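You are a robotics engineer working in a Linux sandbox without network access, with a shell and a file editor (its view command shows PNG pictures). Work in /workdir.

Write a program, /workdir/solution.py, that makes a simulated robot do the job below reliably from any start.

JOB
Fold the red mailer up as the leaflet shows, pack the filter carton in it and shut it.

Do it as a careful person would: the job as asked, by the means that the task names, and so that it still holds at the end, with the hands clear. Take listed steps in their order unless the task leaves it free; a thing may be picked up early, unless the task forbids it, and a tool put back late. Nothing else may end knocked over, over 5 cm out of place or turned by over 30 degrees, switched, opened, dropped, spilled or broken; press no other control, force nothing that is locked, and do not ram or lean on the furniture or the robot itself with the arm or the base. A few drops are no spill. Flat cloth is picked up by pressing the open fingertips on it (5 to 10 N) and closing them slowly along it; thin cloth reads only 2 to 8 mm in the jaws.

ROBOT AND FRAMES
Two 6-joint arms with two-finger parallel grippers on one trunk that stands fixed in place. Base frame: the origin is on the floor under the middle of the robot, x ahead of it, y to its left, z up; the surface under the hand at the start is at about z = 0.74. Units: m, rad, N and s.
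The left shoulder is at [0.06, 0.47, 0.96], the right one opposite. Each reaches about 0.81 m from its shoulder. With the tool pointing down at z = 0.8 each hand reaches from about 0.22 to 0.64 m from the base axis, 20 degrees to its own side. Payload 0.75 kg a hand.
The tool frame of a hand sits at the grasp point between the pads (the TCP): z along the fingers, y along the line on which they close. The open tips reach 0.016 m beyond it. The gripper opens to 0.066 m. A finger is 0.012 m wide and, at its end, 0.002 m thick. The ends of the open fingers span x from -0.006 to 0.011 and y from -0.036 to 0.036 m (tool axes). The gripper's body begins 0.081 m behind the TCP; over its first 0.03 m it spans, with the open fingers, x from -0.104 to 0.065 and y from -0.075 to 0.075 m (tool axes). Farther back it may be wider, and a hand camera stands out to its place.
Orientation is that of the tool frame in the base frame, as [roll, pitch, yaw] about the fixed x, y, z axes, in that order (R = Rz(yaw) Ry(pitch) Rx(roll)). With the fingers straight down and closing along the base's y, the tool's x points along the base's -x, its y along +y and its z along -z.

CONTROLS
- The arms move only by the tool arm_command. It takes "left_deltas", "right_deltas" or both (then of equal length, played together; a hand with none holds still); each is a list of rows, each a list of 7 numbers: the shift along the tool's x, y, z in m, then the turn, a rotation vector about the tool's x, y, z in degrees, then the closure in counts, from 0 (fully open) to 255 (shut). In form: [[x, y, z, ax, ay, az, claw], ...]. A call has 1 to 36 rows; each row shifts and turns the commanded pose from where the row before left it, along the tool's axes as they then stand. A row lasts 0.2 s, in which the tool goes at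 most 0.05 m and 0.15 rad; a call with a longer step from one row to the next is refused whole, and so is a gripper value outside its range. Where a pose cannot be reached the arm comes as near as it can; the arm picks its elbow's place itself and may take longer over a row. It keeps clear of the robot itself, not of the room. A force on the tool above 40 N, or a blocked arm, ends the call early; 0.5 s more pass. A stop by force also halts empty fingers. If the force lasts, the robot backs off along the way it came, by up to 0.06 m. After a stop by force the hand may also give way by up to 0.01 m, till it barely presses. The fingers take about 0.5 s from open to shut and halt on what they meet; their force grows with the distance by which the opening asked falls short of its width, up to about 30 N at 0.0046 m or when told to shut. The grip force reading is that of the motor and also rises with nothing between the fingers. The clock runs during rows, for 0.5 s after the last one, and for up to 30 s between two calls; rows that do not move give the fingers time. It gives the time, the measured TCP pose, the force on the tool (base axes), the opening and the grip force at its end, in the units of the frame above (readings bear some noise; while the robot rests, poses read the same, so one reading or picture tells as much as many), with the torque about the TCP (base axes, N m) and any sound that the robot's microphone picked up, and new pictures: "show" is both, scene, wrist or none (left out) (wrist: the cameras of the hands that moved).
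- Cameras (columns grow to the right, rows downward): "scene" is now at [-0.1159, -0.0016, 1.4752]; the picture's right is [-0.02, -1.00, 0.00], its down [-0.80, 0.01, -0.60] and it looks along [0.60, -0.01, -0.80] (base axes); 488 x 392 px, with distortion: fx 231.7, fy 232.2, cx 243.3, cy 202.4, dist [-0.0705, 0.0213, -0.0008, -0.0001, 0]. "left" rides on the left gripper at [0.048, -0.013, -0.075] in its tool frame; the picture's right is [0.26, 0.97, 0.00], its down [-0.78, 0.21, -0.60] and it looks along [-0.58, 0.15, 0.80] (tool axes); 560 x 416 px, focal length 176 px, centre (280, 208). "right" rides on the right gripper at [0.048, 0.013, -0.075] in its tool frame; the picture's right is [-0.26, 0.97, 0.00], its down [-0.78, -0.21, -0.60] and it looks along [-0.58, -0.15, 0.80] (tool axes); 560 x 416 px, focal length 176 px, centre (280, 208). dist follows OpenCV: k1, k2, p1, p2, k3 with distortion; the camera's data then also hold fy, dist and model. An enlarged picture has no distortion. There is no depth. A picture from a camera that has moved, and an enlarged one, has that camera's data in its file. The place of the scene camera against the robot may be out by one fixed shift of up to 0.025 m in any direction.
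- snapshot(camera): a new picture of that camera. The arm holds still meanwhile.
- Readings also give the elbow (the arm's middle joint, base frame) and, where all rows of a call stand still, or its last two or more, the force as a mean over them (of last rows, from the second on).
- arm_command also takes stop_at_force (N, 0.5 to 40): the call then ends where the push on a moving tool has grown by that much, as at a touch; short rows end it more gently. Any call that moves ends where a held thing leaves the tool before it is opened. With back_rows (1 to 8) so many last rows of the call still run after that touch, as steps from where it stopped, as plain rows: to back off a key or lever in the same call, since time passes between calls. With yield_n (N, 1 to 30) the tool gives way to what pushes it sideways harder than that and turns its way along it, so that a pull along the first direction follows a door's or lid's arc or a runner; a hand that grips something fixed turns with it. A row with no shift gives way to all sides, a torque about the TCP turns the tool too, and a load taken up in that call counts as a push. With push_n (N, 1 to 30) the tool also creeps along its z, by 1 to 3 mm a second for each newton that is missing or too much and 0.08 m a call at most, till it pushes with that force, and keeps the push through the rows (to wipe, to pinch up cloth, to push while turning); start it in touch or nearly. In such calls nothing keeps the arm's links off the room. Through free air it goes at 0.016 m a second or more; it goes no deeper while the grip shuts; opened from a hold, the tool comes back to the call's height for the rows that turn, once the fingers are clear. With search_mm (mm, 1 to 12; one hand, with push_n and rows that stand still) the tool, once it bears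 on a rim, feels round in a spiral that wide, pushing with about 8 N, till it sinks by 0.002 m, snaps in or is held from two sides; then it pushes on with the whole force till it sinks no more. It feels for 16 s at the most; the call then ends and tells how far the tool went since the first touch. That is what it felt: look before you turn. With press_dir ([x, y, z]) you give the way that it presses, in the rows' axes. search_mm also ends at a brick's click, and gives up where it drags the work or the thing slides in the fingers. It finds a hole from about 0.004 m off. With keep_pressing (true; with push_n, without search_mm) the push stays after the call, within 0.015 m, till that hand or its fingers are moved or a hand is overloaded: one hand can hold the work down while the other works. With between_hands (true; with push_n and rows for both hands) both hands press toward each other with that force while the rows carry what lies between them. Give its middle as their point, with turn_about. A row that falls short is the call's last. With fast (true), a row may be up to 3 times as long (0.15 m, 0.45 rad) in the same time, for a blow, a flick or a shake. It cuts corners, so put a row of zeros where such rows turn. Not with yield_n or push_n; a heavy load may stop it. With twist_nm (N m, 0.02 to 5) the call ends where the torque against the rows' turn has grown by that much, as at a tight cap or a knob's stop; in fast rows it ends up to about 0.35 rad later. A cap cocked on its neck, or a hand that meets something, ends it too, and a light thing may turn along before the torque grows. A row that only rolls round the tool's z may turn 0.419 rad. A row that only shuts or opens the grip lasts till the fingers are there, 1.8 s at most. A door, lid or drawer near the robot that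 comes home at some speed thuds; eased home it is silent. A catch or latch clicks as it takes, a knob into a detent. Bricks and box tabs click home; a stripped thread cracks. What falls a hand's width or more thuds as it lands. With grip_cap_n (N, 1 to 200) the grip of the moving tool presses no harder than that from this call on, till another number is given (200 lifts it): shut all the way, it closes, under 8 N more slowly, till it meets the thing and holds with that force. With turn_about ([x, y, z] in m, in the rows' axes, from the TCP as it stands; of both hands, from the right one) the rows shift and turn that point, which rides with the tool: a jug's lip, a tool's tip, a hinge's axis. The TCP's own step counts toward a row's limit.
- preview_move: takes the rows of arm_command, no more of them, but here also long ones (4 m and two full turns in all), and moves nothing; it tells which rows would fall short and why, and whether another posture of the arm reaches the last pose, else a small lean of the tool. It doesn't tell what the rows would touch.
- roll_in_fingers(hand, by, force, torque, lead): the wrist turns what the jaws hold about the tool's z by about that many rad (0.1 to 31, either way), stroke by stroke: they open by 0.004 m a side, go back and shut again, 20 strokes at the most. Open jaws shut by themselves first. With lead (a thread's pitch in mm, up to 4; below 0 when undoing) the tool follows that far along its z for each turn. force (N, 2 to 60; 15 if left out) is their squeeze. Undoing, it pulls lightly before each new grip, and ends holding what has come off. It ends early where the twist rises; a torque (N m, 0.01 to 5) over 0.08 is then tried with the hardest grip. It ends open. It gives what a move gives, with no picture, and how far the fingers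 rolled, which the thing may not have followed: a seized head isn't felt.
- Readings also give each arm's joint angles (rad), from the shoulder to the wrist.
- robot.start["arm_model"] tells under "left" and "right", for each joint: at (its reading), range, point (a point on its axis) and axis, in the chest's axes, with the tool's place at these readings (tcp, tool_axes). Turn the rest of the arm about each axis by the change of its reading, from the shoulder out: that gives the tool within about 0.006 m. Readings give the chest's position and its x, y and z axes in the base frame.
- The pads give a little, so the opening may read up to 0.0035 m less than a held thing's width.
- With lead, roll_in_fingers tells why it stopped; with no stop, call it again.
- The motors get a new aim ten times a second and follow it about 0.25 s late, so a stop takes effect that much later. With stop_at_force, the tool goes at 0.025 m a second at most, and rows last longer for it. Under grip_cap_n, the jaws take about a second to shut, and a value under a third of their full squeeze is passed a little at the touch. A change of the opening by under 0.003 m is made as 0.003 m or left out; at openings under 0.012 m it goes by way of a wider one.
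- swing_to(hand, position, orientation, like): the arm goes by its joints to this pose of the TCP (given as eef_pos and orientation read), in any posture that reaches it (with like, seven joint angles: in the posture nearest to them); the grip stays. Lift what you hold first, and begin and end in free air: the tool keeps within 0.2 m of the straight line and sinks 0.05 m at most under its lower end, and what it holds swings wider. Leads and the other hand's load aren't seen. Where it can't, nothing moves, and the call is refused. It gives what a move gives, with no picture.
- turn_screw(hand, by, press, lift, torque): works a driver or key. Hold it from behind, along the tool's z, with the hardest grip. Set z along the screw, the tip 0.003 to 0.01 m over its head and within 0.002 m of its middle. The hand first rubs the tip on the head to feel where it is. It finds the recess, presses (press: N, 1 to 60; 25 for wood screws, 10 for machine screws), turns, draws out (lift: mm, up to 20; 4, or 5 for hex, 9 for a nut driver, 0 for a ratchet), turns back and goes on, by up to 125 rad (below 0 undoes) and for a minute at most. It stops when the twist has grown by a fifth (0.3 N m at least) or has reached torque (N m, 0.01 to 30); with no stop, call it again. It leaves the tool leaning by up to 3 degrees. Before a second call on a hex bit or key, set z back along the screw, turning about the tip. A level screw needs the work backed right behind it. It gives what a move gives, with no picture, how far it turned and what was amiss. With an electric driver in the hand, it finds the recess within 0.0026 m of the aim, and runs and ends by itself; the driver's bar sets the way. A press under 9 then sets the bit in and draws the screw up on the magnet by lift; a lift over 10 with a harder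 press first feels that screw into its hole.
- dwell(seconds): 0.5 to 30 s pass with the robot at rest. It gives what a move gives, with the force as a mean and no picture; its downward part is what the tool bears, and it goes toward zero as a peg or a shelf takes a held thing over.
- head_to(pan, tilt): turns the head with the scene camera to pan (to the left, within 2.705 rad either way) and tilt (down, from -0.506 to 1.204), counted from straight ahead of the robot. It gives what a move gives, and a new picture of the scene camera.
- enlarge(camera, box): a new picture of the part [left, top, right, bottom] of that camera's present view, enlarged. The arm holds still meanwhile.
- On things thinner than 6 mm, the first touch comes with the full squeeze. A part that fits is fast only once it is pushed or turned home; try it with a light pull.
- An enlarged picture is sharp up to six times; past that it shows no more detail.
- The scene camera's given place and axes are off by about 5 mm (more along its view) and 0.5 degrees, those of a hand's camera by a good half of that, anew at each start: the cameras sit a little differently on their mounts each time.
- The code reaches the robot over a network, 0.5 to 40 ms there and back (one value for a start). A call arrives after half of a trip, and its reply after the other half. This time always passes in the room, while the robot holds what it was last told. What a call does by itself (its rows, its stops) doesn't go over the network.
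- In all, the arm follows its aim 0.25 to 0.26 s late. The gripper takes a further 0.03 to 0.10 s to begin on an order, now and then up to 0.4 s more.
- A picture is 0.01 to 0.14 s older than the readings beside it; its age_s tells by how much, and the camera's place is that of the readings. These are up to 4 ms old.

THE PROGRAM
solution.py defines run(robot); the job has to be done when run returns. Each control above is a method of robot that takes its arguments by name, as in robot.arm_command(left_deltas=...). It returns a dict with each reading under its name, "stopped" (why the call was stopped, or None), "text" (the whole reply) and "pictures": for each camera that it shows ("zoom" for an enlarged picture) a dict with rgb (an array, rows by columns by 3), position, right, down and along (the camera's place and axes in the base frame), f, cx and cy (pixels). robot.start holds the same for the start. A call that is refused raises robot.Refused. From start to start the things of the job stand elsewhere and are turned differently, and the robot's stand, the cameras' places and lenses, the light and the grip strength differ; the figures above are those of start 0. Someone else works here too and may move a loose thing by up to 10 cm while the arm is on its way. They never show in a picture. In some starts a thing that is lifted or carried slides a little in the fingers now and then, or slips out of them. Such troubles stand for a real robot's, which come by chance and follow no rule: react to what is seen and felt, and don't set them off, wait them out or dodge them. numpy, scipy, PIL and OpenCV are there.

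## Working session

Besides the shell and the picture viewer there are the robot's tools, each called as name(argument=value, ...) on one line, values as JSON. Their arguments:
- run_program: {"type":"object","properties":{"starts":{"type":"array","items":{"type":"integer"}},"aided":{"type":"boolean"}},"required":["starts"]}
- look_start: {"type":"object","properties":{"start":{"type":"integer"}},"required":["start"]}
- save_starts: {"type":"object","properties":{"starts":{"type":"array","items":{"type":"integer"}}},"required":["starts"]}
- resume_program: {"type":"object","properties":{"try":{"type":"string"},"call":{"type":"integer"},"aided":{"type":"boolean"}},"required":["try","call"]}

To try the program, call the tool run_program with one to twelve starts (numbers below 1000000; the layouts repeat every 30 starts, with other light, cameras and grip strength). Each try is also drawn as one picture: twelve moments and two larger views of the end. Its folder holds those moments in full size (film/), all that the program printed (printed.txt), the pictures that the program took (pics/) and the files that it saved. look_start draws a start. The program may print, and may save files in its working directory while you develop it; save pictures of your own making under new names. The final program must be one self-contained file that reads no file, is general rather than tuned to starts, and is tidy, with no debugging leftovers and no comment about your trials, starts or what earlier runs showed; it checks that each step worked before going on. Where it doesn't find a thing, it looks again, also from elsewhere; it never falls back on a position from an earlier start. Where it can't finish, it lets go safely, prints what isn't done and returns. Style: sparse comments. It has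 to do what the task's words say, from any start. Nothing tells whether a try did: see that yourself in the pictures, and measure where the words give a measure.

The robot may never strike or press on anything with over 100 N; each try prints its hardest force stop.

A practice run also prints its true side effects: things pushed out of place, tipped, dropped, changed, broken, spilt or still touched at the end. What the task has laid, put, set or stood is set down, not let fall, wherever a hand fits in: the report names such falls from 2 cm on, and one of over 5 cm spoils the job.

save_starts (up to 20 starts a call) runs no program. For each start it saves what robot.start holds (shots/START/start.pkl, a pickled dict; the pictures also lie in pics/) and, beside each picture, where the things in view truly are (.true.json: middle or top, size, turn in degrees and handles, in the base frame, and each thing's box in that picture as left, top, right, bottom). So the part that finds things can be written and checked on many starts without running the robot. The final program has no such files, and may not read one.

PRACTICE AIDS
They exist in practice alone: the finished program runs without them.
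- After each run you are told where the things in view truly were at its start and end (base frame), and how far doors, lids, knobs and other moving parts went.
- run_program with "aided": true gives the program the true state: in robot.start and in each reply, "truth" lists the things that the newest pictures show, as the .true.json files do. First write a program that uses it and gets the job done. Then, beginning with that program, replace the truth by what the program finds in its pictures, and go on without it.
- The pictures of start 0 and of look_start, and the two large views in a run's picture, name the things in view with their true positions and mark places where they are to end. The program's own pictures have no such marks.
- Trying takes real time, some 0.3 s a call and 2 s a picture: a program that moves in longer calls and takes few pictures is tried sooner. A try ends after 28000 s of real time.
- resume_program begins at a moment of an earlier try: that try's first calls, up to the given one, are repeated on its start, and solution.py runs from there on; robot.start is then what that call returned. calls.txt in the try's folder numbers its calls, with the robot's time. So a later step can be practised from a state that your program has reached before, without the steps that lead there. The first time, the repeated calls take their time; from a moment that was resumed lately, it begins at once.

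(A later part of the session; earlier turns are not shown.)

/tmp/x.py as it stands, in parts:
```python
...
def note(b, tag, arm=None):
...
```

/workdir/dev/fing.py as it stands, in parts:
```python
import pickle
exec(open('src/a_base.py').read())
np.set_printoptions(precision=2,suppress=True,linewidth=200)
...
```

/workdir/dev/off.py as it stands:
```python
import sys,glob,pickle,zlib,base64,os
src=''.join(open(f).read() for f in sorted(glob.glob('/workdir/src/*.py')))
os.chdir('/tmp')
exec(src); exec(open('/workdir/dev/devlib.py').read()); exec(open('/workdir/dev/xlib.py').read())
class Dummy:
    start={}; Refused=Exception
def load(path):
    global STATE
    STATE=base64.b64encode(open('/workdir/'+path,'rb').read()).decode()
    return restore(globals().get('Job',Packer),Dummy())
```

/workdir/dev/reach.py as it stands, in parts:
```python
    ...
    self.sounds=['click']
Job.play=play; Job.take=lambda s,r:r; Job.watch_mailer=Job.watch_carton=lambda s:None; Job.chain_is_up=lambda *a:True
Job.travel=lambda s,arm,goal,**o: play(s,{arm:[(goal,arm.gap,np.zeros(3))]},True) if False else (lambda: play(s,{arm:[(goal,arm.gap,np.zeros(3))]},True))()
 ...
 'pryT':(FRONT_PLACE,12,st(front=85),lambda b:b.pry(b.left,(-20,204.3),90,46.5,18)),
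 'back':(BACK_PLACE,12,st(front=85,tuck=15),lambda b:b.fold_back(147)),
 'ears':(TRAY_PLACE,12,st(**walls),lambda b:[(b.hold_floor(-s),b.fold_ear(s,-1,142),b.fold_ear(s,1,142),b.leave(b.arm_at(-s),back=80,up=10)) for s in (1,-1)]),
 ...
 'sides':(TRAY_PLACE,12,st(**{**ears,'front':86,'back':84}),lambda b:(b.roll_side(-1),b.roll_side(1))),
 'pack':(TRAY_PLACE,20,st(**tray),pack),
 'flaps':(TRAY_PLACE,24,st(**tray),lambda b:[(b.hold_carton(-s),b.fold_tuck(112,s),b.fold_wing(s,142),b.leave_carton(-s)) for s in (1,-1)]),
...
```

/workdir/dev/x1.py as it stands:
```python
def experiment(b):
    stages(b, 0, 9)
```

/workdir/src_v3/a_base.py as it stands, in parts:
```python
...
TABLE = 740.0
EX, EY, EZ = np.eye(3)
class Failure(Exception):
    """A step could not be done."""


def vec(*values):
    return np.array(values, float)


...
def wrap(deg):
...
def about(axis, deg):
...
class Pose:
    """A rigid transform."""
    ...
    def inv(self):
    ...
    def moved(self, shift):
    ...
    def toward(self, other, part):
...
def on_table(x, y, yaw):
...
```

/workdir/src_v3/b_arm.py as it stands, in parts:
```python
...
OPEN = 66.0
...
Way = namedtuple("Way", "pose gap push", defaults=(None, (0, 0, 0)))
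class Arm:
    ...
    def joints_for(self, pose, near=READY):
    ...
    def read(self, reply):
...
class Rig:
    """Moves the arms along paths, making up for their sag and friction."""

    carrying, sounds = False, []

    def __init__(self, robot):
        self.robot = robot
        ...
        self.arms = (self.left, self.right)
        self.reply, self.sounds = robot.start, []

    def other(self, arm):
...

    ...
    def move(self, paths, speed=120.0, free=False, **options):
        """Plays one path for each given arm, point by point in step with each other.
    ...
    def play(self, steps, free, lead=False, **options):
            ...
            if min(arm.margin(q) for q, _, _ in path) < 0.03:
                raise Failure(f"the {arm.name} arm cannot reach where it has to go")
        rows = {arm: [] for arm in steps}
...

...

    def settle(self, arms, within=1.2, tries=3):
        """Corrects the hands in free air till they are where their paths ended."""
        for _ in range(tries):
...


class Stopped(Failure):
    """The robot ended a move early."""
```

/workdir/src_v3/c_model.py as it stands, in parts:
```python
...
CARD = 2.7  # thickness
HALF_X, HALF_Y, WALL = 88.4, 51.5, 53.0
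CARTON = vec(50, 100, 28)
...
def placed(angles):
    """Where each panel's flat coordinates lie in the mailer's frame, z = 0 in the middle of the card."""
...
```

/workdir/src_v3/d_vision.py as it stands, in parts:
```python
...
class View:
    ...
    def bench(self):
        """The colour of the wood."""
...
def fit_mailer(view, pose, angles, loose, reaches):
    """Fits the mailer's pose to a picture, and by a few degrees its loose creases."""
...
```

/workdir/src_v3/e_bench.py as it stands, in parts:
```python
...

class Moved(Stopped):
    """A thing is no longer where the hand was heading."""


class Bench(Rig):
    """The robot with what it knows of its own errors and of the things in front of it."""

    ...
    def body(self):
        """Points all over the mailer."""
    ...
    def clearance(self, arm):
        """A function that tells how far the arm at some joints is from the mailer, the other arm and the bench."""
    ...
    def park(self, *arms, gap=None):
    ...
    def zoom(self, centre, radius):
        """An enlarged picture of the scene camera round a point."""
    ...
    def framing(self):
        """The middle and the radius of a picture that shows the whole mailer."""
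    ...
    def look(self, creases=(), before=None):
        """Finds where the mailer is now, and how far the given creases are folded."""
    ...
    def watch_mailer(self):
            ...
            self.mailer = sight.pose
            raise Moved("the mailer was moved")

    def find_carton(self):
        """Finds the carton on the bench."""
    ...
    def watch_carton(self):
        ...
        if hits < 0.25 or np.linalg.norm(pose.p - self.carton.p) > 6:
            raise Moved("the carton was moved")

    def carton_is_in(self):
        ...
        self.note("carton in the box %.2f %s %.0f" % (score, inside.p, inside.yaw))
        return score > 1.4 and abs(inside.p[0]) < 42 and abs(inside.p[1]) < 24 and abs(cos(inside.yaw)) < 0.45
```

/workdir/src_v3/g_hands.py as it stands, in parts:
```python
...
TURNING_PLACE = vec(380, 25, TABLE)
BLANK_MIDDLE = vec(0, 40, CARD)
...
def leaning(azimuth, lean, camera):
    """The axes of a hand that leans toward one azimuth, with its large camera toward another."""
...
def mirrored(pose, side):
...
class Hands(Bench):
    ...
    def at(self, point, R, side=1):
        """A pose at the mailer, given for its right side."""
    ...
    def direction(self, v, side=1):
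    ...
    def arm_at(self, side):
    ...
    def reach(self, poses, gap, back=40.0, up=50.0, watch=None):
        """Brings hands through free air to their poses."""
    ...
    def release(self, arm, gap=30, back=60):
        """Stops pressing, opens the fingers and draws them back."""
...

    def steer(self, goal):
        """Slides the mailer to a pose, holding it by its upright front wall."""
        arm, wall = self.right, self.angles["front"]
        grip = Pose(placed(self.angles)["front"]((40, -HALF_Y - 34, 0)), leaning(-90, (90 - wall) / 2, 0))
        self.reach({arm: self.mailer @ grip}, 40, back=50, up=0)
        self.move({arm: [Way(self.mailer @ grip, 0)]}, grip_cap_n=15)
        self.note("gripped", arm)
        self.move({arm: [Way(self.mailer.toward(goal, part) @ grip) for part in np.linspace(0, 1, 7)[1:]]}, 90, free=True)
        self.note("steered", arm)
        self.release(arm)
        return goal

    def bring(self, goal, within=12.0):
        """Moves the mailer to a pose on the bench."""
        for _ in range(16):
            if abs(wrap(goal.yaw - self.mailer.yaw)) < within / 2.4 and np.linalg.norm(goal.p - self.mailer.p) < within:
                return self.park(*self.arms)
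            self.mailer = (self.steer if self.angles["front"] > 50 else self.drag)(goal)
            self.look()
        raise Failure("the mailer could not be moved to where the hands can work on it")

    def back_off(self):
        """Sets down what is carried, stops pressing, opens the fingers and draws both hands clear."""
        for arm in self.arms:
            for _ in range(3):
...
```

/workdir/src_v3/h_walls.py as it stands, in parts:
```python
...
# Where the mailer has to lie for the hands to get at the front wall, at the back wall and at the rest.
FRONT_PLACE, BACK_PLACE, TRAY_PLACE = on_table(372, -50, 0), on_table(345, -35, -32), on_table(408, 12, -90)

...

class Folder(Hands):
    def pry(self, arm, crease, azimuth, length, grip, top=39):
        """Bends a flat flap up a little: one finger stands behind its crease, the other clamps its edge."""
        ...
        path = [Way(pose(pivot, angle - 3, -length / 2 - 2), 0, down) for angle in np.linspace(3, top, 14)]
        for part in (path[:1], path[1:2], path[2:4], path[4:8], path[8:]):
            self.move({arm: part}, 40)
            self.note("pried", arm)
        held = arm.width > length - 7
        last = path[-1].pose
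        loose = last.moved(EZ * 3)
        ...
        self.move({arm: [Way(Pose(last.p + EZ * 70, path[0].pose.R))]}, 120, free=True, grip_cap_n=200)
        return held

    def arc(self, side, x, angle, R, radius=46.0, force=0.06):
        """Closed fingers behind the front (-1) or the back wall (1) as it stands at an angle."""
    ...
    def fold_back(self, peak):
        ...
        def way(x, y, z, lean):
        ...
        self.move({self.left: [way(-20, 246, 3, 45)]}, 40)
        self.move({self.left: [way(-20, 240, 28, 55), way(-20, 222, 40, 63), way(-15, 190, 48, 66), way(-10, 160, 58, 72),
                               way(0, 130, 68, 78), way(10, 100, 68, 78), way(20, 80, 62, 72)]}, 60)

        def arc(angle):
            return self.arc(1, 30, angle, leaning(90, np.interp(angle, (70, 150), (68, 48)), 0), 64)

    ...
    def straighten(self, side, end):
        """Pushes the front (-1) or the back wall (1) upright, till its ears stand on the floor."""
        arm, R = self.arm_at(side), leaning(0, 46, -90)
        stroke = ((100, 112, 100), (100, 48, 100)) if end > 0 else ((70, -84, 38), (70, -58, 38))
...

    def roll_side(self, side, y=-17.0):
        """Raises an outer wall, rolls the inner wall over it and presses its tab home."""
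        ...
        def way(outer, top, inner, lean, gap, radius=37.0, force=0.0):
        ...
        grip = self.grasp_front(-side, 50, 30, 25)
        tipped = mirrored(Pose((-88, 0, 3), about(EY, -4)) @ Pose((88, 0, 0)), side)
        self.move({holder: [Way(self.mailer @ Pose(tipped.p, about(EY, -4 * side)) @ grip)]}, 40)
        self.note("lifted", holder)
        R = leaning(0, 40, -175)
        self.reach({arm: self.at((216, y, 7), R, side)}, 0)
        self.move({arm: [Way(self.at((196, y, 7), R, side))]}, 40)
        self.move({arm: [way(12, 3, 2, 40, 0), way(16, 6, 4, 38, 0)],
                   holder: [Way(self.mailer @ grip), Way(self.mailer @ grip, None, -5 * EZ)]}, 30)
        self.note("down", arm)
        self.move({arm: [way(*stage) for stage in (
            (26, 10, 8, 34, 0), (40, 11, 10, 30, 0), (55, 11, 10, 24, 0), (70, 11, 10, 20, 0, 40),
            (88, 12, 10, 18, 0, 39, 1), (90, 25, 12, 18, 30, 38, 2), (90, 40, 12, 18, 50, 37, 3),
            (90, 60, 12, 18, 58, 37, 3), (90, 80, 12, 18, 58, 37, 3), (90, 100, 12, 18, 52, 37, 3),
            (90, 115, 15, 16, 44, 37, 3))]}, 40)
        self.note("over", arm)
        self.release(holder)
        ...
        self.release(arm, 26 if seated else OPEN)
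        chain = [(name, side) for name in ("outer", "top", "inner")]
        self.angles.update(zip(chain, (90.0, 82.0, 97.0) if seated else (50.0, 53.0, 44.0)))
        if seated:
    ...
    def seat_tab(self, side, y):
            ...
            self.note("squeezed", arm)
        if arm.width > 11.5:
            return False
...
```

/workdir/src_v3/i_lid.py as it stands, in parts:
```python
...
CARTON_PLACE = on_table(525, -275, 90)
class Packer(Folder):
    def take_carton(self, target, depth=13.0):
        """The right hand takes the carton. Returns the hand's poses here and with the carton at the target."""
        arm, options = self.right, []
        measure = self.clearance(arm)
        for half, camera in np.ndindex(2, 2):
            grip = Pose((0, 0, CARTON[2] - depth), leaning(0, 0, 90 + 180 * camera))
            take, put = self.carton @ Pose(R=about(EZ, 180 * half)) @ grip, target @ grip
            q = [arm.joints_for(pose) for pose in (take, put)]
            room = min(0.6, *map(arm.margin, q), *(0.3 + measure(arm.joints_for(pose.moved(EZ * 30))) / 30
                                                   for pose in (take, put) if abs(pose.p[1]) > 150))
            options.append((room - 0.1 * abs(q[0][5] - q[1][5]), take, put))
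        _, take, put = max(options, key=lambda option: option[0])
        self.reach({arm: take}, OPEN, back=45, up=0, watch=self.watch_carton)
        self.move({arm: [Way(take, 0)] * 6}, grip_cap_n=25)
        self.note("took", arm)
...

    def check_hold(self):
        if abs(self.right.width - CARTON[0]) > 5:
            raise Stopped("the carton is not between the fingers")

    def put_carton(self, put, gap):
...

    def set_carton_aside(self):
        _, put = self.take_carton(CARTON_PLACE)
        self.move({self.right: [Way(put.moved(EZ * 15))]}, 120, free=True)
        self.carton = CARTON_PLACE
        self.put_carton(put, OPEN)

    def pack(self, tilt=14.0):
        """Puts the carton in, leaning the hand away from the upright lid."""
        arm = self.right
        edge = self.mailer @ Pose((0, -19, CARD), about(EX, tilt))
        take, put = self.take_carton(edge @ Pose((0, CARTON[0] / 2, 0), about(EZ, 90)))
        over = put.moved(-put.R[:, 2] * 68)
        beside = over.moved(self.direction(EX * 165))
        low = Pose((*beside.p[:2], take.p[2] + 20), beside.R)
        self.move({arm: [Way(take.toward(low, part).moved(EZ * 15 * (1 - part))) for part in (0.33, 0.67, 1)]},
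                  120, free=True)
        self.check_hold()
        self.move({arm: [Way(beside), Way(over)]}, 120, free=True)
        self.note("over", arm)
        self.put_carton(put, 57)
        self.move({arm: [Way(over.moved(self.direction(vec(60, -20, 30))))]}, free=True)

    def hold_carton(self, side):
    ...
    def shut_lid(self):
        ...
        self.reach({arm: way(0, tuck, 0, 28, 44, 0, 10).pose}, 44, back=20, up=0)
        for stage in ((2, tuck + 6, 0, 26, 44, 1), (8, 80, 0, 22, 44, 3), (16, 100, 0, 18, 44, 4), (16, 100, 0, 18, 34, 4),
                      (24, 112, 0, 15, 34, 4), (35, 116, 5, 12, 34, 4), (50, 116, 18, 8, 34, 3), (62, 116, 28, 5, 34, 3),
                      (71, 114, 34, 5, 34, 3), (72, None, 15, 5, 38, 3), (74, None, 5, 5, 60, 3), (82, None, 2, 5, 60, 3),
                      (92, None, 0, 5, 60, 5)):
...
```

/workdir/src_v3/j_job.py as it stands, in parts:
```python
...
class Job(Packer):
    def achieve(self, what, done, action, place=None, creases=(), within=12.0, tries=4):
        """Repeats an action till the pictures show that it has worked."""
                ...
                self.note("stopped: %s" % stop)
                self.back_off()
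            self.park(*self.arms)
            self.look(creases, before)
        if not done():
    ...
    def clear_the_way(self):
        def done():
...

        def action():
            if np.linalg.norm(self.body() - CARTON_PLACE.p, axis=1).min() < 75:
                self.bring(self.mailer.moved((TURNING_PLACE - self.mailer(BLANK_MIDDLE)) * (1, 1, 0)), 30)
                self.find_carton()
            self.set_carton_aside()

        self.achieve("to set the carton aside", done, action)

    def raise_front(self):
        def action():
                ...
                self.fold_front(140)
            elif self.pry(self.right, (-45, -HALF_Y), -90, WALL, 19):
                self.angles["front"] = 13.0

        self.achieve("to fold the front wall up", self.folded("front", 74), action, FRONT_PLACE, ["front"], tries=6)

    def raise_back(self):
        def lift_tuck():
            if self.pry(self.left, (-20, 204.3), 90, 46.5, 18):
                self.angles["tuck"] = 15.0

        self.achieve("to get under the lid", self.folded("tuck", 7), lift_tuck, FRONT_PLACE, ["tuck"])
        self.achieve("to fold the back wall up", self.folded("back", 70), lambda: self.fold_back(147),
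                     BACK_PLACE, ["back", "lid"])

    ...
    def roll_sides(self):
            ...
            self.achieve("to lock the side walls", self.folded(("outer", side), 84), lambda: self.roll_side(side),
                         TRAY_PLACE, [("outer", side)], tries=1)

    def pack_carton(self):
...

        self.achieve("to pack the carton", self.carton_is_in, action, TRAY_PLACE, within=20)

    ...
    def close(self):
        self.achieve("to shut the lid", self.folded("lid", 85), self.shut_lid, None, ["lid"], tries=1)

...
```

```bash
cd /workdir && python3 - <<'E'
def sub(p, *pairs):
    s=open(p).read()
    for a,b in pairs:
        assert s.count(a)==1, (p,a,s.count(a))
        s=s.replace(a,b)
    open(p,'w').write(s)
open('/workdir/dev/ed.py','w').write('''def sub(p, *pairs):
    p='/workdir/src/'+p; s=open(p).read()
    for a,b in pairs:
        assert s.count(a)==1, (p,a,s.count(a))
        s=s.replace(a,b)
    open(p,'w').write(s)
def between(p, start, end, new):
    p='/workdir/src/'+p; s=open(p).read(); i=s.index(start); j=s.index(end,i) if end else len(s)
    open(p,'w').write(s[:i]+new+s[j:])
''')
E
python3 - <<'E'
exec(open('/workdir/dev/ed.py').read())
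sub('a_base.py', ('''    """A step could not be done."""
''','''    """A step could not be done."""


class Stopped(Failure):
    """A move ended early, so that the step has to be tried again."""
'''))
sub('b_arm.py', ('''

class Stopped(Failure):
    """The robot ended a move early."""
''',''), ('raise Failure(f"the {arm.name} arm cannot reach','raise Stopped(f"the {arm.name} arm cannot reach'), ('< 0.03:','< 0.02:'),
 ('''    carrying, sounds = False, []

''',''), ("        self.reply, self.sounds = robot.start, []\n", "        self.reply, self.sounds, self.carrying = robot.start, [], None\n"))
between('b_arm.py','\n    def settle(',None,'')
between('e_bench.py','class Moved(Stopped)','class Bench','')
sub('e_bench.py', ('raise Moved("the mailer','raise Stopped("the mailer'),('raise Moved("the carton','raise Stopped("the carton'),
 ('abs(inside.p[0]) < 42 and abs(inside.p[1]) < 24','abs(inside.p[0]) < 24 and abs(inside.p[1]) < 24'))
between('g_hands.py','    def steer(','    def back_off','''    def steer(self, goal):
        """Slides the mailer to a pose, holding it by its upright front wall."""
        side = -1 if self.mailer.p[1] + goal.p[1] > 60 and goal.yaw < -70 else 1
        arm, wall = self.arm_at(side), placed(self.angles)["front"]((40, -HALF_Y - 34, 0))
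        grip = mirrored(Pose(wall, leaning(-90, (90 - self.angles["front"]) / 2, 0)), side)
        self.reach({arm: self.mailer @ grip}, 40, back=50, up=0)
        self.move({arm: [Way(self.mailer @ grip, 0)] * 3}, grip_cap_n=15)
        self.note("gripped", arm)
        self.move({arm: [Way(self.mailer.toward(goal, part) @ grip) for part in np.linspace(0, 1, 7)[1:]]}, 90, free=True)
        self.note("steered", arm)
        self.release(arm)
        return goal

    def bring(self, goal, within):
        """Moves the mailer to a pose on the bench."""
        for stroke in range(20):
            slack = within + max(stroke - 10, 0)
            if abs(wrap(goal.yaw - self.mailer.yaw)) < slack / 2.4 and np.linalg.norm(goal.p - self.mailer.p) < slack:
                return self.park(*self.arms)
            self.mailer = (self.steer if self.angles["front"] > 50 else self.drag)(goal)
            self.look()
        raise Failure("the mailer could not be moved to where the hands can work on it")

''')
sub('h_walls.py', ('on_table(345, -35, -32)','on_table(343, -33, -32)'),
 ('''        for part in (path[:1], path[1:2], path[2:4], path[4:8], path[8:]):
            self.move({arm: part}, 40)
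            self.note("pried", arm)
        held = arm.width > length - 7
''','''        self.move({arm: path[:1]}, 40)
        self.move({arm: path[1:]}, 40)
        self.note("pried", arm)
'''), ("        return held\n",""),
 ('''        arm, R = self.arm_at(side), leaning(0, 46, -90)''','''        arm, R = self.arm_at(side), leaning(0, 46, -105)'''),
 ('''        tipped = mirrored(Pose((-88, 0, 3), about(EY, -4)) @ Pose((88, 0, 0)), side)
        self.move({holder: [Way(self.mailer @ Pose(tipped.p, about(EY, -4 * side)) @ grip)]}, 40)
''','''        tipped = Pose((-side * HALF_X, 0, 3), about(EY, -6 * side)) @ Pose((side * HALF_X, 0, 0))
        self.move({holder: [Way(self.mailer @ tipped @ grip)]}, 40)
'''),
 ("(216, y, 7)","(216, y, 13)"),("(196, y, 7)","(194, y, 13)"),
 ('''        self.note("down", arm)
        self.move({arm: [way(*stage) for stage in (
''','''        self.note("down", arm)
        self.check_raised(side)
        self.move({arm: [way(*stage) for stage in (
'''),
 ("[way(12, 3, 2, 40, 0), way(16, 6, 4, 38, 0)]","[way(14, 4, 3, 40, 0), way(19, 7, 5, 38, 0)]"),
 ('''    def roll_side(''','''    def check_raised(self, side):
        view = self.zoom(*self.framing())
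        chains = [dict(zip(side_chain(side), angles)) for angles in ((0, 0, 0), (10, 6, 5), (13, 8, 7), (16, 10, 8))]
        scores = [fit_mailer(view, self.mailer, {**self.angles, **chain}, side_chain(side), (5, 3)).score for chain in chains]
        self.note("raised %s" % np.round(scores))
        if scores[0] == max(scores):
            raise Stopped("the side wall is not on the finger")

    def roll_side('''),
 ('''class Folder(Hands):''','''def side_chain(side):
    return [(name, side) for name in ("outer", "top", "inner")]


class Folder(Hands):'''),
 ('''        chain = [(name, side) for name in ("outer", "top", "inner")]
''','''        chain = side_chain(side)
'''))
between('h_walls.py','        if arm.width > 11.5:',None,'''        if not 6.5 < arm.width < 11.5:
            return False
        for grip in (12, 15, 18):
            self.move({arm: [way(84.5, 24, 0, 13, 3)] * 2}, 30)
            self.note("eased", arm)
            self.move({arm: [way(84.5, 24, 0, 0, 6)] * 6}, 30, grip_cap_n=grip)
            self.note("pinched", arm)
            for z, force in ((23, 12), (21, 16), (18, 19), (15, 21), (12, 22), (10, 25)):
                home = "click" in self.sounds and force > 20
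                self.move({arm: [way(84.5, z, 0, 0, force)]}, 20)
                self.note("down %d" % force, arm)
                if home:
                    break
            if "click" in self.sounds:
                return True
            self.move({arm: [way(84.5, 16, 0, 0), way(84.5, 16, 0, 13), way(84.5, 16, 0, 13)]}, 30)
        return False
''')
between('i_lid.py','    def take_carton','    def check_hold','''    def carton_grips(self, target, depth=13.0):
        """How much room the right hand has, and its poses, to take the carton and to put it at a target."""
        arm, options = self.right, []
        measure = self.clearance(arm)
        for half, camera in np.ndindex(2, 2):
            grip = Pose((0, 0, CARTON[2] - depth), leaning(0, 0, 90 + 180 * camera))
            take, put = self.carton @ Pose(R=about(EZ, 180 * half)) @ grip, target @ grip
            q = [arm.joints_for(pose) for pose in (take, put)]
            room = min(0.6, *map(arm.margin, q), *(measure(arm.joints_for(pose.moved(EZ * up))) / 30
                                                   for pose in (take, put) for up in (30, 60) if pose.p[1] < -110))
            options.append((room - 0.02 * abs(q[0][5] - q[1][5]), take, put))
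        self.note("grips %s" % np.round([100 * o[0] for o in options]))
        return max(options, key=lambda option: option[0])

    def take_carton(self, target):
        """Lifts the carton a little and turns it, clear of the mailer. Returns the hand's pose for the target."""
        arm = self.right
        _, take, put = self.carton_grips(target)
        self.reach({arm: take}, OPEN, back=45, up=0, watch=self.watch_carton)
        self.move({arm: [Way(take, 0)] * 6}, grip_cap_n=25)
        self.note("took", arm)
        self.carrying = take
        self.check_hold()
        self.move({arm: [Way(take.moved(EZ * 15))]}, 60, free=True)
        turning = vec(np.clip(take.p[0], 380, 440), -265, take.p[2] + 18)
        self.move({arm: [Way(Pose(turning, R)) for R in (take.R, take.toward(put, 0.5).R, put.R)]}, 120, free=True)
        self.check_hold()
        return put

''')
between('i_lid.py','    def set_carton_aside','        self.note("over"','''    def set_carton_aside(self):
        if np.linalg.norm(self.body() - CARTON_PLACE.p, axis=1).min() < 75:
            self.bring(self.mailer.moved((TURNING_PLACE - self.mailer(BLANK_MIDDLE)) * (1, 1, 0)), 30)
            self.find_carton()
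        put = self.take_carton(CARTON_PLACE)
        self.move({self.right: [Way(put.moved(EZ * 15))]}, 120, free=True)
        self.carton = CARTON_PLACE
        self.put_carton(put, OPEN)

    def pack(self, tilt=14.0):
        """Puts the carton in, leaning the hand away from the upright lid."""
        arm = self.right
        target = self.mailer @ Pose((0, -19, CARD), about(EX, tilt)) @ Pose((0, CARTON[0] / 2, 0), about(EZ, 90))
        if self.carton_grips(target)[0] < 0.1:
            self.bring(on_table(390, 80, -90), 20)
            self.find_carton()
            return self.set_carton_aside()
        put = self.take_carton(target)
        over = put.moved(-put.R[:, 2] * 68)
        beside = over.moved(self.direction(EX * 165))
        self.move({arm: [Way(Pose((*beside.p[:2], TABLE + 35), put.R)), Way(beside), Way(over)]}, 120, free=True)
''')
sub('i_lid.py', ('''(16, 100, 0, 18, 34, 4),
                      (24, 112, 0, 15, 34, 4), (35, 116, 5, 12, 34, 4), (50, 116, 18, 8, 34, 3), (62, 116, 28, 5, 34, 3),
                      (71, 114, 34, 5, 34, 3),''','''(16, 100, 0, 18, 32, 4),
                      (24, 112, 0, 15, 32, 4), (35, 116, 5, 12, 32, 4), (50, 116, 18, 8, 32, 3), (62, 116, 28, 5, 32, 3),
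                      (71, 114, 34, 5, 32, 3),'''))
sub('j_job.py', ('''                self.back_off()
            self.park''','''                self.back_off()
                within = max(within / 2, 8)
            self.park'''),
 ('''        def action():
            if np.linalg.norm(self.body() - CARTON_PLACE.p, axis=1).min() < 75:
                self.bring(self.mailer.moved((TURNING_PLACE - self.mailer(BLANK_MIDDLE)) * (1, 1, 0)), 30)
                self.find_carton()
            self.set_carton_aside()

        self.achieve("to set the carton aside", done, action)''','''        self.achieve("to set the carton aside", done, self.set_carton_aside, tries=6)'''),
 ('''            elif self.pry(self.right, (-45, -HALF_Y), -90, WALL, 19):
''','''            else:
                self.pry(self.right, (-45, -HALF_Y), -90, WALL, 19)
'''), ("tries=6)\n\n    def raise_back","tries=8)\n\n    def raise_back"),
 ('''            if self.pry(self.left, (-20, 204.3), 90, 46.5, 18):
                self.angles["tuck"] = 15.0''','''            self.pry(self.left, (-20, 204.3), 90, 46.5, 18)
            self.angles["tuck"] = 15.0'''),
 ('FRONT_PLACE, ["tuck"])','FRONT_PLACE, ["tuck"], tries=6)'), ('BACK_PLACE, ["back", "lid"])','BACK_PLACE, ["back", "lid"], within=8)'),
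 ('[("outer", side)], tries=1)','[("outer", side)])'), ('TRAY_PLACE, within=20)','TRAY_PLACE, within=14, tries=6)'),
 ('self.shut_lid, None, ["lid"], tries=1)','self.shut_lid, TRAY_PLACE, ["lid"], within=32, tries=1)'))
E
sed -i 's/Job.chain_is_up=/Job.check_raised=/; s/(BACK_PLACE,12/(BACK_PLACE,8/; s/(TRAY_PLACE,20,st/(TRAY_PLACE,14,st/' dev/reach.py; python3 dev/reach.py back square sides pack; tail -5 src/b_arm.py
```

```text
            if reply["stopped"] or short:
                for arm in self.arms:
                    if reply["stopped"] or any(text.startswith(arm.name) for text in short):
                        arm.lose_aim()
                raise Stopped(reply["stopped"] or short[0])Traceback (most recent call last):
  File "/workdir/dev/reach.py", line 47, in <module>
    b.park(*b.arms); f(b)
                     ~^^^
  File "/workdir/dev/reach.py", line 27, in pack
    def pack(b): WIDTH[0]=49; b.carton=CARTON_PLACE; b.pack(); WIDTH[0]=9
                                                     ~~~~~~^^
  File "<string>", line 1429, in pack
  File "<string>", line 1130, in bring
  File "<string>", line 952, in look
  File "<string>", line 925, in views
  File "<string>", line 862, in zoom
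  File "<string>", line 22, in call
AttributeError: 'Dummy' object has no attribute 'enlarge'
```

```bash
cd /workdir && echo >> src/b_arm.py && python3 - <<'E'
exec(open('/workdir/dev/ed.py').read())
between('i_lid.py','    def carton_grips','        self.reach({arm: take}','''    def take_carton(self, target, depth=13.0):
        """Lifts the carton a little and turns it, clear of the mailer. Returns the hand's pose for the target."""
        arm, options = self.right, []
        measure = self.clearance(arm)
        for half, camera in np.ndindex(2, 2):
            grip = Pose((0, 0, CARTON[2] - depth), leaning(0, 0, 90 + 180 * camera))
            take, put = self.carton @ Pose(R=about(EZ, 180 * half)) @ grip, target @ grip
            q = [arm.joints_for(pose) for pose in (take, put)]
            room = [measure(arm.joints_for(pose.moved(EZ * 30))) / 30 for pose in (take, put) if pose.p[1] < -110]
            score = sum(min(value, 0.4) for value in (*map(arm.margin, q), *room)) - 0.03 * abs(q[0][5] - q[1][5])
            options.append((score, take, put))
        self.note("grips %s" % np.round([100 * o[0] for o in options]))
        _, take, put = max(options, key=lambda option: option[0])
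''')
sub('i_lid.py', ('''        target = self.mailer @ Pose((0, -19, CARD), about(EX, tilt)) @ Pose((0, CARTON[0] / 2, 0), about(EZ, 90))
        if self.carton_grips(target)[0] < 0.1:
''','''        if np.linalg.norm((self.body() - self.carton.p)[:, :2], axis=1).min() < 90:
'''), ('''        put = self.take_carton(target)
''','''        edge = self.mailer @ Pose((0, -19, CARD), about(EX, tilt))
        put = self.take_carton(edge @ Pose((0, CARTON[0] / 2, 0), about(EZ, 90)))
'''))
E
python3 dev/reach.py back square sides pack; tail -3 src/b_arm.py
```

```text
('back', '<lambda>', 'l') 0.23 hi2 (2, array([-0., -8.]), -3)
('back', '<lambda>', 'r') 0.24 hi2 (2, array([5., 7.]), 3)
('back', 'fold_back', 'r') 0.13 hi2 (2, array([5., 7.]), 3)
('back', 'fold_back', 'l') -0.03 hi2 (2, array([-0., -8.]), -3)
('back', 'set_crease', 'l') -0.05 hi2 (2, array([-0., -8.]), -3)
('back', 'leave', 'l') -0.05 hi2 (2, array([-0., -8.]), -3)
('back', 'leave', 'r') 0.13 hi2 (2, array([5., 7.]), 3)
('square', '<lambda>', 'l') -0.07 hi6 (18, array([ 4., 11.]), -5)
('square', 'straighten', 'l') -0.22 lo6 (0, array([-9.,  8.]), 5)
('square', 'leave', 'l') -0.09 lo6 (0, array([-9.,  8.]), 5)
('sides', 'roll_side', 'r') 0.24 lo6 (2, array([  6., -10.]), 5)
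('sides', 'roll_side', 'l') 0.12 lo6 (18, array([-10.,   7.]), 5)
('pack', 'pack', 'r') 0.23 hi2 (0, array([-1., 14.]), -6)
('pack', 'put_carton', 'r') 0.11 hi2 (0, array([-1., 14.]), -6)
                        arm.lose_aim()
                raise Stopped(reply["stopped"] or short[0])
```

```bash
cd /workdir && cat > dev/t1.py <<'E'
exec(open('/workdir/dev/off.py').read())
b=load('runs/054_start2/ck_0.pkl'); np.set_printoptions(precision=2); print(b.left.limits.T, b.left.sign)
b.mailer=TRAY_PLACE
for cam in (-105,-90,-75,-60,-45):
    print(cam,[np.round(b.left.joints_for(b.at(p,leaning(0,46,cam),-1))[3:],2) for p in ((100,112,100),(100,48,100),(70,-84,38),(70,-58,38))])
b.mailer=BACK_PLACE; b.angles['back']=0
for x in (30,15,0):
  for l0,l1 in ((68,48),(66,42),(64,38)):
    out=[]
    for angle in (80,100,120,135,147):
        w=b.arc(1,x,angle,leaning(90,np.interp(angle,(70,150),(l0,l1)),0),64); q=b.left.joints_for(w.pose); out.append(b.left.limits[1,1]-q[1])
    print(x,l0,l1,np.array(out), b.mailer.inv()(w.pose.p))
for p in ((-20, 262, 5, 45),(-20, 240, 28, 55),(-20, 222, 40, 63),(-15, 190, 48, 66),(-10, 160, 58, 72),(0, 130, 68, 78),(10, 100, 68, 78),(20, 80, 62, 72)):
    q=b.left.joints_for(b.at(p[:3],leaning(90,p[3],0))); print(p,round(b.left.limits[1,1]-q[1],2),end='; ')
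E
python3 dev/t1.py
```

```text
[[-3.05 -1.82  0.03 -3.05 -1.83 -3.05]
 [ 3.05  1.22  3.11  3.05  2.2   3.05]] -1
-105 [array([ 0.9 ,  0.99, -2.96]), array([ 1.02,  0.87, -3.1 ]), array([1.58, 0.62, 2.68]), array([1.48, 0.64, 2.77])]
-90 [array([0.91, 0.99, 3.06]), array([1.03, 0.87, 2.91]), array([1.59, 0.62, 2.42]), array([1.48, 0.64, 2.5 ])]
-75 [array([0.91, 0.99, 2.79]), array([1.03, 0.87, 2.65]), array([1.59, 0.62, 2.15]), array([1.48, 0.64, 2.24])]
-60 [array([0.91, 1.  , 2.53]), array([1.03, 0.87, 2.39]), array([1.59, 0.62, 1.89]), array([1.48, 0.65, 1.97])]
-45 [array([0.91, 1.  , 2.27]), array([1.03, 0.87, 2.12]), array([1.58, 0.62, 1.62]), array([1.48, 0.65, 1.71])]
30 68 48 [0.08 0.12 0.12 0.11 0.1 ] [30.   -2.76 38.84]
30 66 42 [0.1  0.14 0.14 0.13 0.11] [30.  -2.9 38.7]
30 64 38 [0.12 0.15 0.15 0.14 0.11] [30.   -2.99 38.6 ]
15 68 48 [0.14 0.18 0.18 0.18 0.16] [15.   -2.76 38.84]
15 66 42 [0.16 0.2  0.21 0.2  0.18] [15.  -2.9 38.7]
15 64 38 [0.18 0.21 0.22 0.21 0.19] [15.   -2.99 38.6 ]
0 68 48 [0.2  0.23 0.24 0.24 0.22] [ 0.   -2.76 38.84]
0 66 42 [0.22 0.25 0.26 0.26 0.24] [ 0.  -2.9 38.7]
0 64 38 [0.23 0.27 0.28 0.26 0.25] [ 0.   -2.99 38.6 ]
(-20, 262, 5, 45) 0.21; (-20, 240, 28, 55) 0.2; (-20, 222, 40, 63) 0.16; (-15, 190, 48, 66) 0.17; (-10, 160, 58, 72) 0.14; (0, 130, 68, 78) 0.09; (10, 100, 68, 78) 0.06; (20, 80, 62, 72) 0.07; 
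```

```bash
cd /workdir && python3 - <<'E'
exec(open('/workdir/dev/ed.py').read())
sub('h_walls.py', ('leaning(0, 46, -105)','leaning(0, 46, -70)'), ('on_table(343, -33, -32)','on_table(343, -30, -32)'),
 ('way(-15, 190, 48, 66), way(-10, 160, 58, 72)','way(-20, 190, 48, 66), way(-15, 160, 58, 72)'),
 ('way(0, 130, 68, 78), way(10, 100, 68, 78), way(20, 80, 62, 72)','way(-10, 130, 68, 78), way(-2, 100, 68, 78), way(10, 80, 62, 72)'),
 ('self.arc(1, 30, angle','self.arc(1, 20, angle'))
E
python3 dev/reach.py back square; ./x.sh dev/x1.py
```

```text
('back', '<lambda>', 'r') 0.24 hi2 (13, array([6., 6.]), 3)
('back', 'fold_back', 'r') 0.12 hi2 (13, array([6., 6.]), 3)
('back', 'fold_back', 'l') 0.07 hi2 (2, array([-8., -2.]), -3)
('back', 'set_crease', 'l') 0.06 hi2 (2, array([-8., -2.]), -3)
('back', 'leave', 'l') 0.06 hi2 (2, array([-8., -2.]), -3)
('back', 'leave', 'r') 0.12 hi2 (13, array([6., 6.]), 3)
```

run_program(starts=[1,6,8,10,11,13,14,15,16,17,19,9], aided=true)

```text
start 1: the program ran to its end; ended at 910 s after 379 calls; force stops 0; side effects: none; picture: runs/056_start1/film.png
truly, at the start (base frame, m): red mailer middle [0.376, 0.095, 0.741], turned 138.0 degrees; filter carton middle [0.298, -0.257, 0.754], turned 150.0 degrees; red mailer inside top [0.373, 0.092, 0.743], turned 138.0 degrees; red mailer right outer wall middle [0.291, 0.173, 0.741], turned to -0.0 degrees (shut 90.0, open 0.0); red mailer back wall middle [0.323, 0.037, 0.741], turned to -0.0 degrees (shut 90.0, open 0.0); red mailer front wall middle [0.428, 0.152, 0.741], turned to 0.0 degrees (shut 90.0, open 0.0); red mailer right wall top middle [0.269, 0.193, 0.741], turned to -0.0 degrees (shut 90.0, open 0.0); red mailer right back ear middle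 [0.245, 0.111, 0.741], turned to 0.0 degrees (shut 90.0, open 0.0); red mailer right front ear middle [0.348, 0.224, 0.741], turned to -0.0 degrees (shut 90.0, open 0.0); red mailer right inner wall middle [0.247, 0.212, 0.741], turned to 0.0 degrees (shut 90.0, open 0.0); red mailer left lid wing middle [0.342, -0.084, 0.741], turned to 0.0 degrees (shut 90.0, open 0.0); red mailer right lid wing middle [0.2, 0.046, 0.741], turned to 0.0 degrees (shut 90.0, open 0.0); red mailer lid middle [0.271, -0.019, 0.741], turned to -0.0 degrees (shut 90.0, open 0.0); red mailer left outer wall middle [0.461, 0.017, 0.741], turned to -0.0 degrees (shut 90.0, open 0.0); red mailer left back ear middle [0.403, -0.034, 0.741], turned to 0.0 degrees (shut 90.0, open 0.0); red mailer left front ear middle [0.507, 0.079, 0.741], turned to -0.0 degrees (shut 90.0, open 0.0)
truly, at the end (base frame, m): red mailer middle [0.391, 0.007, 0.741], turned -91.0 degrees; red mailer inside top [0.395, 0.007, 0.743], turned -91.0 degrees; red mailer left wall top middle [0.391, 0.092, 0.795], turned to 83.5 degrees (shut 90.0, open 0.0); red mailer left front ear middle [0.362, 0.092, 0.767], turned to 89.4 degrees (shut 90.0, open 0.0); red mailer right wall top middle [0.39, -0.078, 0.795], turned to 85.5 degrees (shut 90.0, open 0.0); red mailer left outer wall middle [0.392, 0.096, 0.768], turned to 89.5 degrees (shut 90.0, open 0.0); red mailer left inner wall middle [0.391, 0.088, 0.77], turned to 95.7 degrees (shut 90.0, open 0.0); red mailer left lid wing middle [0.392, 0.084, 0.773], turned to 88.8 degrees (shut 90.0, open 0.0); red mailer right front ear middle [0.36, -0.078, 0.767], turned to 89.4 degrees (shut 90.0, open 0.0); red mailer right outer wall middle [0.39, -0.082,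 0.768], turned to 89.5 degrees (shut 90.0, open 0.0); red mailer left back ear middle [0.42, 0.092, 0.766], turned to 89.4 degrees (shut 90.0, open 0.0); red mailer right inner wall middle [0.39, -0.074, 0.769], turned to 93.7 degrees (shut 90.0, open 0.0); red mailer right lid wing middle [0.391, -0.07, 0.773], turned to 89.5 degrees (shut 90.0, open 0.0); hair towel middle [0.376, 0.526, 0.763], its own corners [[0.356, 0.517, 0.745], [0.482, 0.429, 0.748], [0.467, 0.61, 0.745], [0.265, 0.662, 0.745]], 33% lying open; red mailer right back ear middle [0.419, -0.078, 0.766], turned to 89.4 degrees (shut 90.0, open 0.0); red mailer lid middle [0.391, 0.007, 0.792], turned to 91.5 degrees (shut 90.0, open 0.0)
truly, parts that move: red mailer right outer wall turns from 90 (shut) to 0 (open) degrees: -0 at the start, -0.1 to 90.1 on the way, 89.5 at the end; red mailer back wall turns from 90 (shut) to 0 (open) degrees: -0 at the start, -0.2 to 142.7 on the way, 91.1 at the end; red mailer front wall turns from 90 (shut) to 0 (open) degrees: 0 at the start, 0 to 141.4 on the way, 89.3 at the end; red mailer right wall top turns from 90 (shut) to 0 (open) degrees: -0 at the start, -0 to 98.4 on the way, 85.5 at the end; red mailer right back ear turns from 90 (shut) to 0 (open) degrees: 0 at the start, -13.7 to 141.1 on the way, 89.4 at the end; red mailer right front ear turns from 90 (shut) to 0 (open) degrees: -0 at the start, -13.9 to 141.8 on the way, 89.4 at the end; red mailer right inner wall turns from 90 (shut) to 0 (open) degrees: 0 at the start, 0 to 108.3 on the way, 93.7 at the end; red mailer left lid wing turns from 90 (shut) to 0 (open) degrees: 0 at the start, 0 to 148.8 on the way, 88.8 at the end
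stages done; robot s 909.9

start 6: the program ran to its end; ended at 873 s after 346 calls; force stops 0; side effects: none; picture: runs/056_start6/film.png
truly, at the start (base frame, m): red mailer middle [0.428, -0.032, 0.741], turned -26.0 degrees; filter carton middle [0.343, -0.255, 0.754], turned 91.0 degrees; red mailer inside top [0.43, -0.028, 0.743], turned -26.0 degrees; red mailer left back ear middle [0.366, 0.085, 0.741], turned to 0.0 degrees (shut 90.0, open 0.0); red mailer left outer wall middle [0.325, 0.019, 0.741], turned to -0.0 degrees (shut 90.0, open 0.0); red mailer left wall top middle [0.298, 0.033, 0.741], turned to -0.0 degrees (shut 90.0, open 0.0); red mailer left inner wall middle [0.272, 0.045, 0.741], turned to -0.0 degrees (shut 90.0, open 0.0); red mailer left lid wing middle [0.411, 0.15, 0.741], turned to 0.0 degrees (shut 90.0, open 0.0); red mailer back wall middle [0.463, 0.039, 0.741], turned to -0.0 degrees (shut 90.0, open 0.0); red mailer left front ear middle [0.298, -0.053, 0.741], turned to -0.0 degrees (shut 90.0, open 0.0); red mailer lid middle [0.497, 0.107, 0.741], turned to -0.0 degrees (shut 90.0, open 0.0); red mailer front wall middle [0.394, -0.101, 0.741], turned to 0.0 degrees (shut 90.0, open 0.0); red mailer tuck flap middle [0.529, 0.172, 0.741], turned to -0.0 degrees (shut 90.0, open 0.0); red mailer right back ear middle [0.558, -0.01, 0.741], turned to 0.0 degrees (shut 90.0, open 0.0); red mailer right outer wall middle [0.532, -0.082, 0.741], turned to -0.0 degrees (shut 90.0, open 0.0); red mailer right lid wing middle [0.583, 0.065, 0.741], turned to 0.0 degrees (shut 90.0, open 0.0)
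truly, at the end (base frame, m): red mailer middle [0.407, -0.003, 0.741], turned -94.0 degrees; filter carton middle [0.415, -0.003, 0.757], turned -5.0 degrees; red mailer inside top [0.411, -0.003, 0.743], turned -94.0 degrees; red mailer left wall top middle [0.414, 0.082, 0.795], turned to 83.0 degrees (shut 90.0, open 0.0); red mailer left front ear middle [0.384, 0.084, 0.767], turned to 89.4 degrees (shut 90.0, open 0.0); red mailer right wall top middle [0.4, -0.088, 0.795], turned to 82.6 degrees (shut 90.0, open 0.0); red mailer left outer wall middle [0.414, 0.085, 0.768], turned to 89.5 degrees (shut 90.0, open 0.0); red mailer right front ear middle [0.371, -0.086, 0.767], turned to 89.4 degrees (shut 90.0, open 0.0); red mailer left inner wall middle [0.413, 0.078, 0.77], turned to 96.1 degrees (shut 90.0, open 0.0); red mailer left lid wing middle [0.414, 0.073, 0.773], turned to 91.0 degrees (shut 90.0, open 0.0); red mailer right outer wall middle [0.4, -0.091, 0.768], turned to 89.5 degrees (shut 90.0, open 0.0); red mailer right inner wall middle [0.401, -0.084, 0.77], turned to 96.6 degrees (shut 90.0, open 0.0); red mailer right lid wing middle [0.402, -0.08, 0.773], turned to 90.0 degrees (shut 90.0, open 0.0); hair towel middle [0.376, 0.526, 0.763], its own corners [[0.356, 0.517, 0.745], [0.482, 0.429, 0.748], [0.467, 0.61, 0.745], [0.265, 0.662, 0.745]], 33% lying open; red mailer left back ear middle [0.442, 0.08, 0.766], turned to 89.4 degrees (shut 90.0, open 0.0); red mailer right back ear middle [0.429, -0.09, 0.766], turned to 89.4 degrees (shut 90.0, open 0.0)
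truly, parts that move: red mailer left back ear turns from 90 (shut) to 0 (open) degrees: 0 at the start, -10.5 to 150.1 on the way, 89.4 at the end; red mailer left outer wall turns from 90 (shut) to 0 (open) degrees: -0 at the start, -0 to 90.3 on the way, 89.5 at the end; red mailer left wall top turns from 90 (shut) to 0 (open) degrees: -0 at the start, -0.1 to 89.1 on the way, 83 at the end; red mailer left inner wall turns from 90 (shut) to 0 (open) degrees: -0 at the start, -0 to 108.4 on the way, 96.1 at the end; red mailer left lid wing turns from 90 (shut) to 0 (open) degrees: 0 at the start, 0 to 152.6 on the way, 91 at the end; red mailer back wall turns from 90 (shut) to 0 (open) degrees: -0 at the start, -0 to 141.2 on the way, 91.1 at the end; red mailer left front ear turns from 90 (shut) to 0 (open) degrees: -0 at the start, -13.5 to 145.7 on the way, 89.4 at the end; red mailer lid turns from 90 (shut) to 0 (open) degrees: -0 at the start, -5 to 91.5 on the way, 91.5 at the end
stages done; robot s 873.4

start 8: the program ran to its end; ended at 883 s after 355 calls; force stops 0; side effects: none; picture: runs/056_start8/film.png
truly, at the start (base frame, m): red mailer middle [0.337, 0.039, 0.741], turned -110.0 degrees; filter carton middle [0.409, -0.227, 0.754], turned 76.0 degrees; red mailer inside top [0.341, 0.038, 0.743], turned -110.0 degrees; red mailer left outer wall middle [0.376, 0.148, 0.741], turned to -0.0 degrees (shut 90.0, open 0.0); red mailer left wall top middle [0.387, 0.176, 0.741], turned to -0.0 degrees (shut 90.0, open 0.0); red mailer left back ear middle [0.446, 0.114, 0.741], turned to 0.0 degrees (shut 90.0, open 0.0); red mailer left inner wall middle [0.396, 0.203, 0.741], turned to -0.0 degrees (shut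 90.0, open 0.0); red mailer left front ear middle [0.302, 0.166, 0.741], turned to -0.0 degrees (shut 90.0, open 0.0); red mailer back wall middle [0.411, 0.013, 0.741], turned to -0.0 degrees (shut 90.0, open 0.0); red mailer left lid wing middle [0.516, 0.077, 0.741], turned to 0.0 degrees (shut 90.0, open 0.0); red mailer front wall middle [0.264, 0.066, 0.741], turned to 0.0 degrees (shut 90.0, open 0.0); red mailer lid middle [0.483, -0.013, 0.741], turned to -0.0 degrees (shut 90.0, open 0.0); red mailer right back ear middle [0.373, -0.088, 0.741], turned to 0.0 degrees (shut 90.0, open 0.0); red mailer right outer wall middle [0.299, -0.069, 0.741], turned to -0.0 degrees (shut 90.0, open 0.0); red mailer tuck flap middle [0.551, -0.038, 0.741], turned to -0.0 degrees (shut 90.0, open 0.0); red mailer right inner wall middle [0.279, -0.124, 0.741], turned to 0.0 degrees (shut 90.0, open 0.0)
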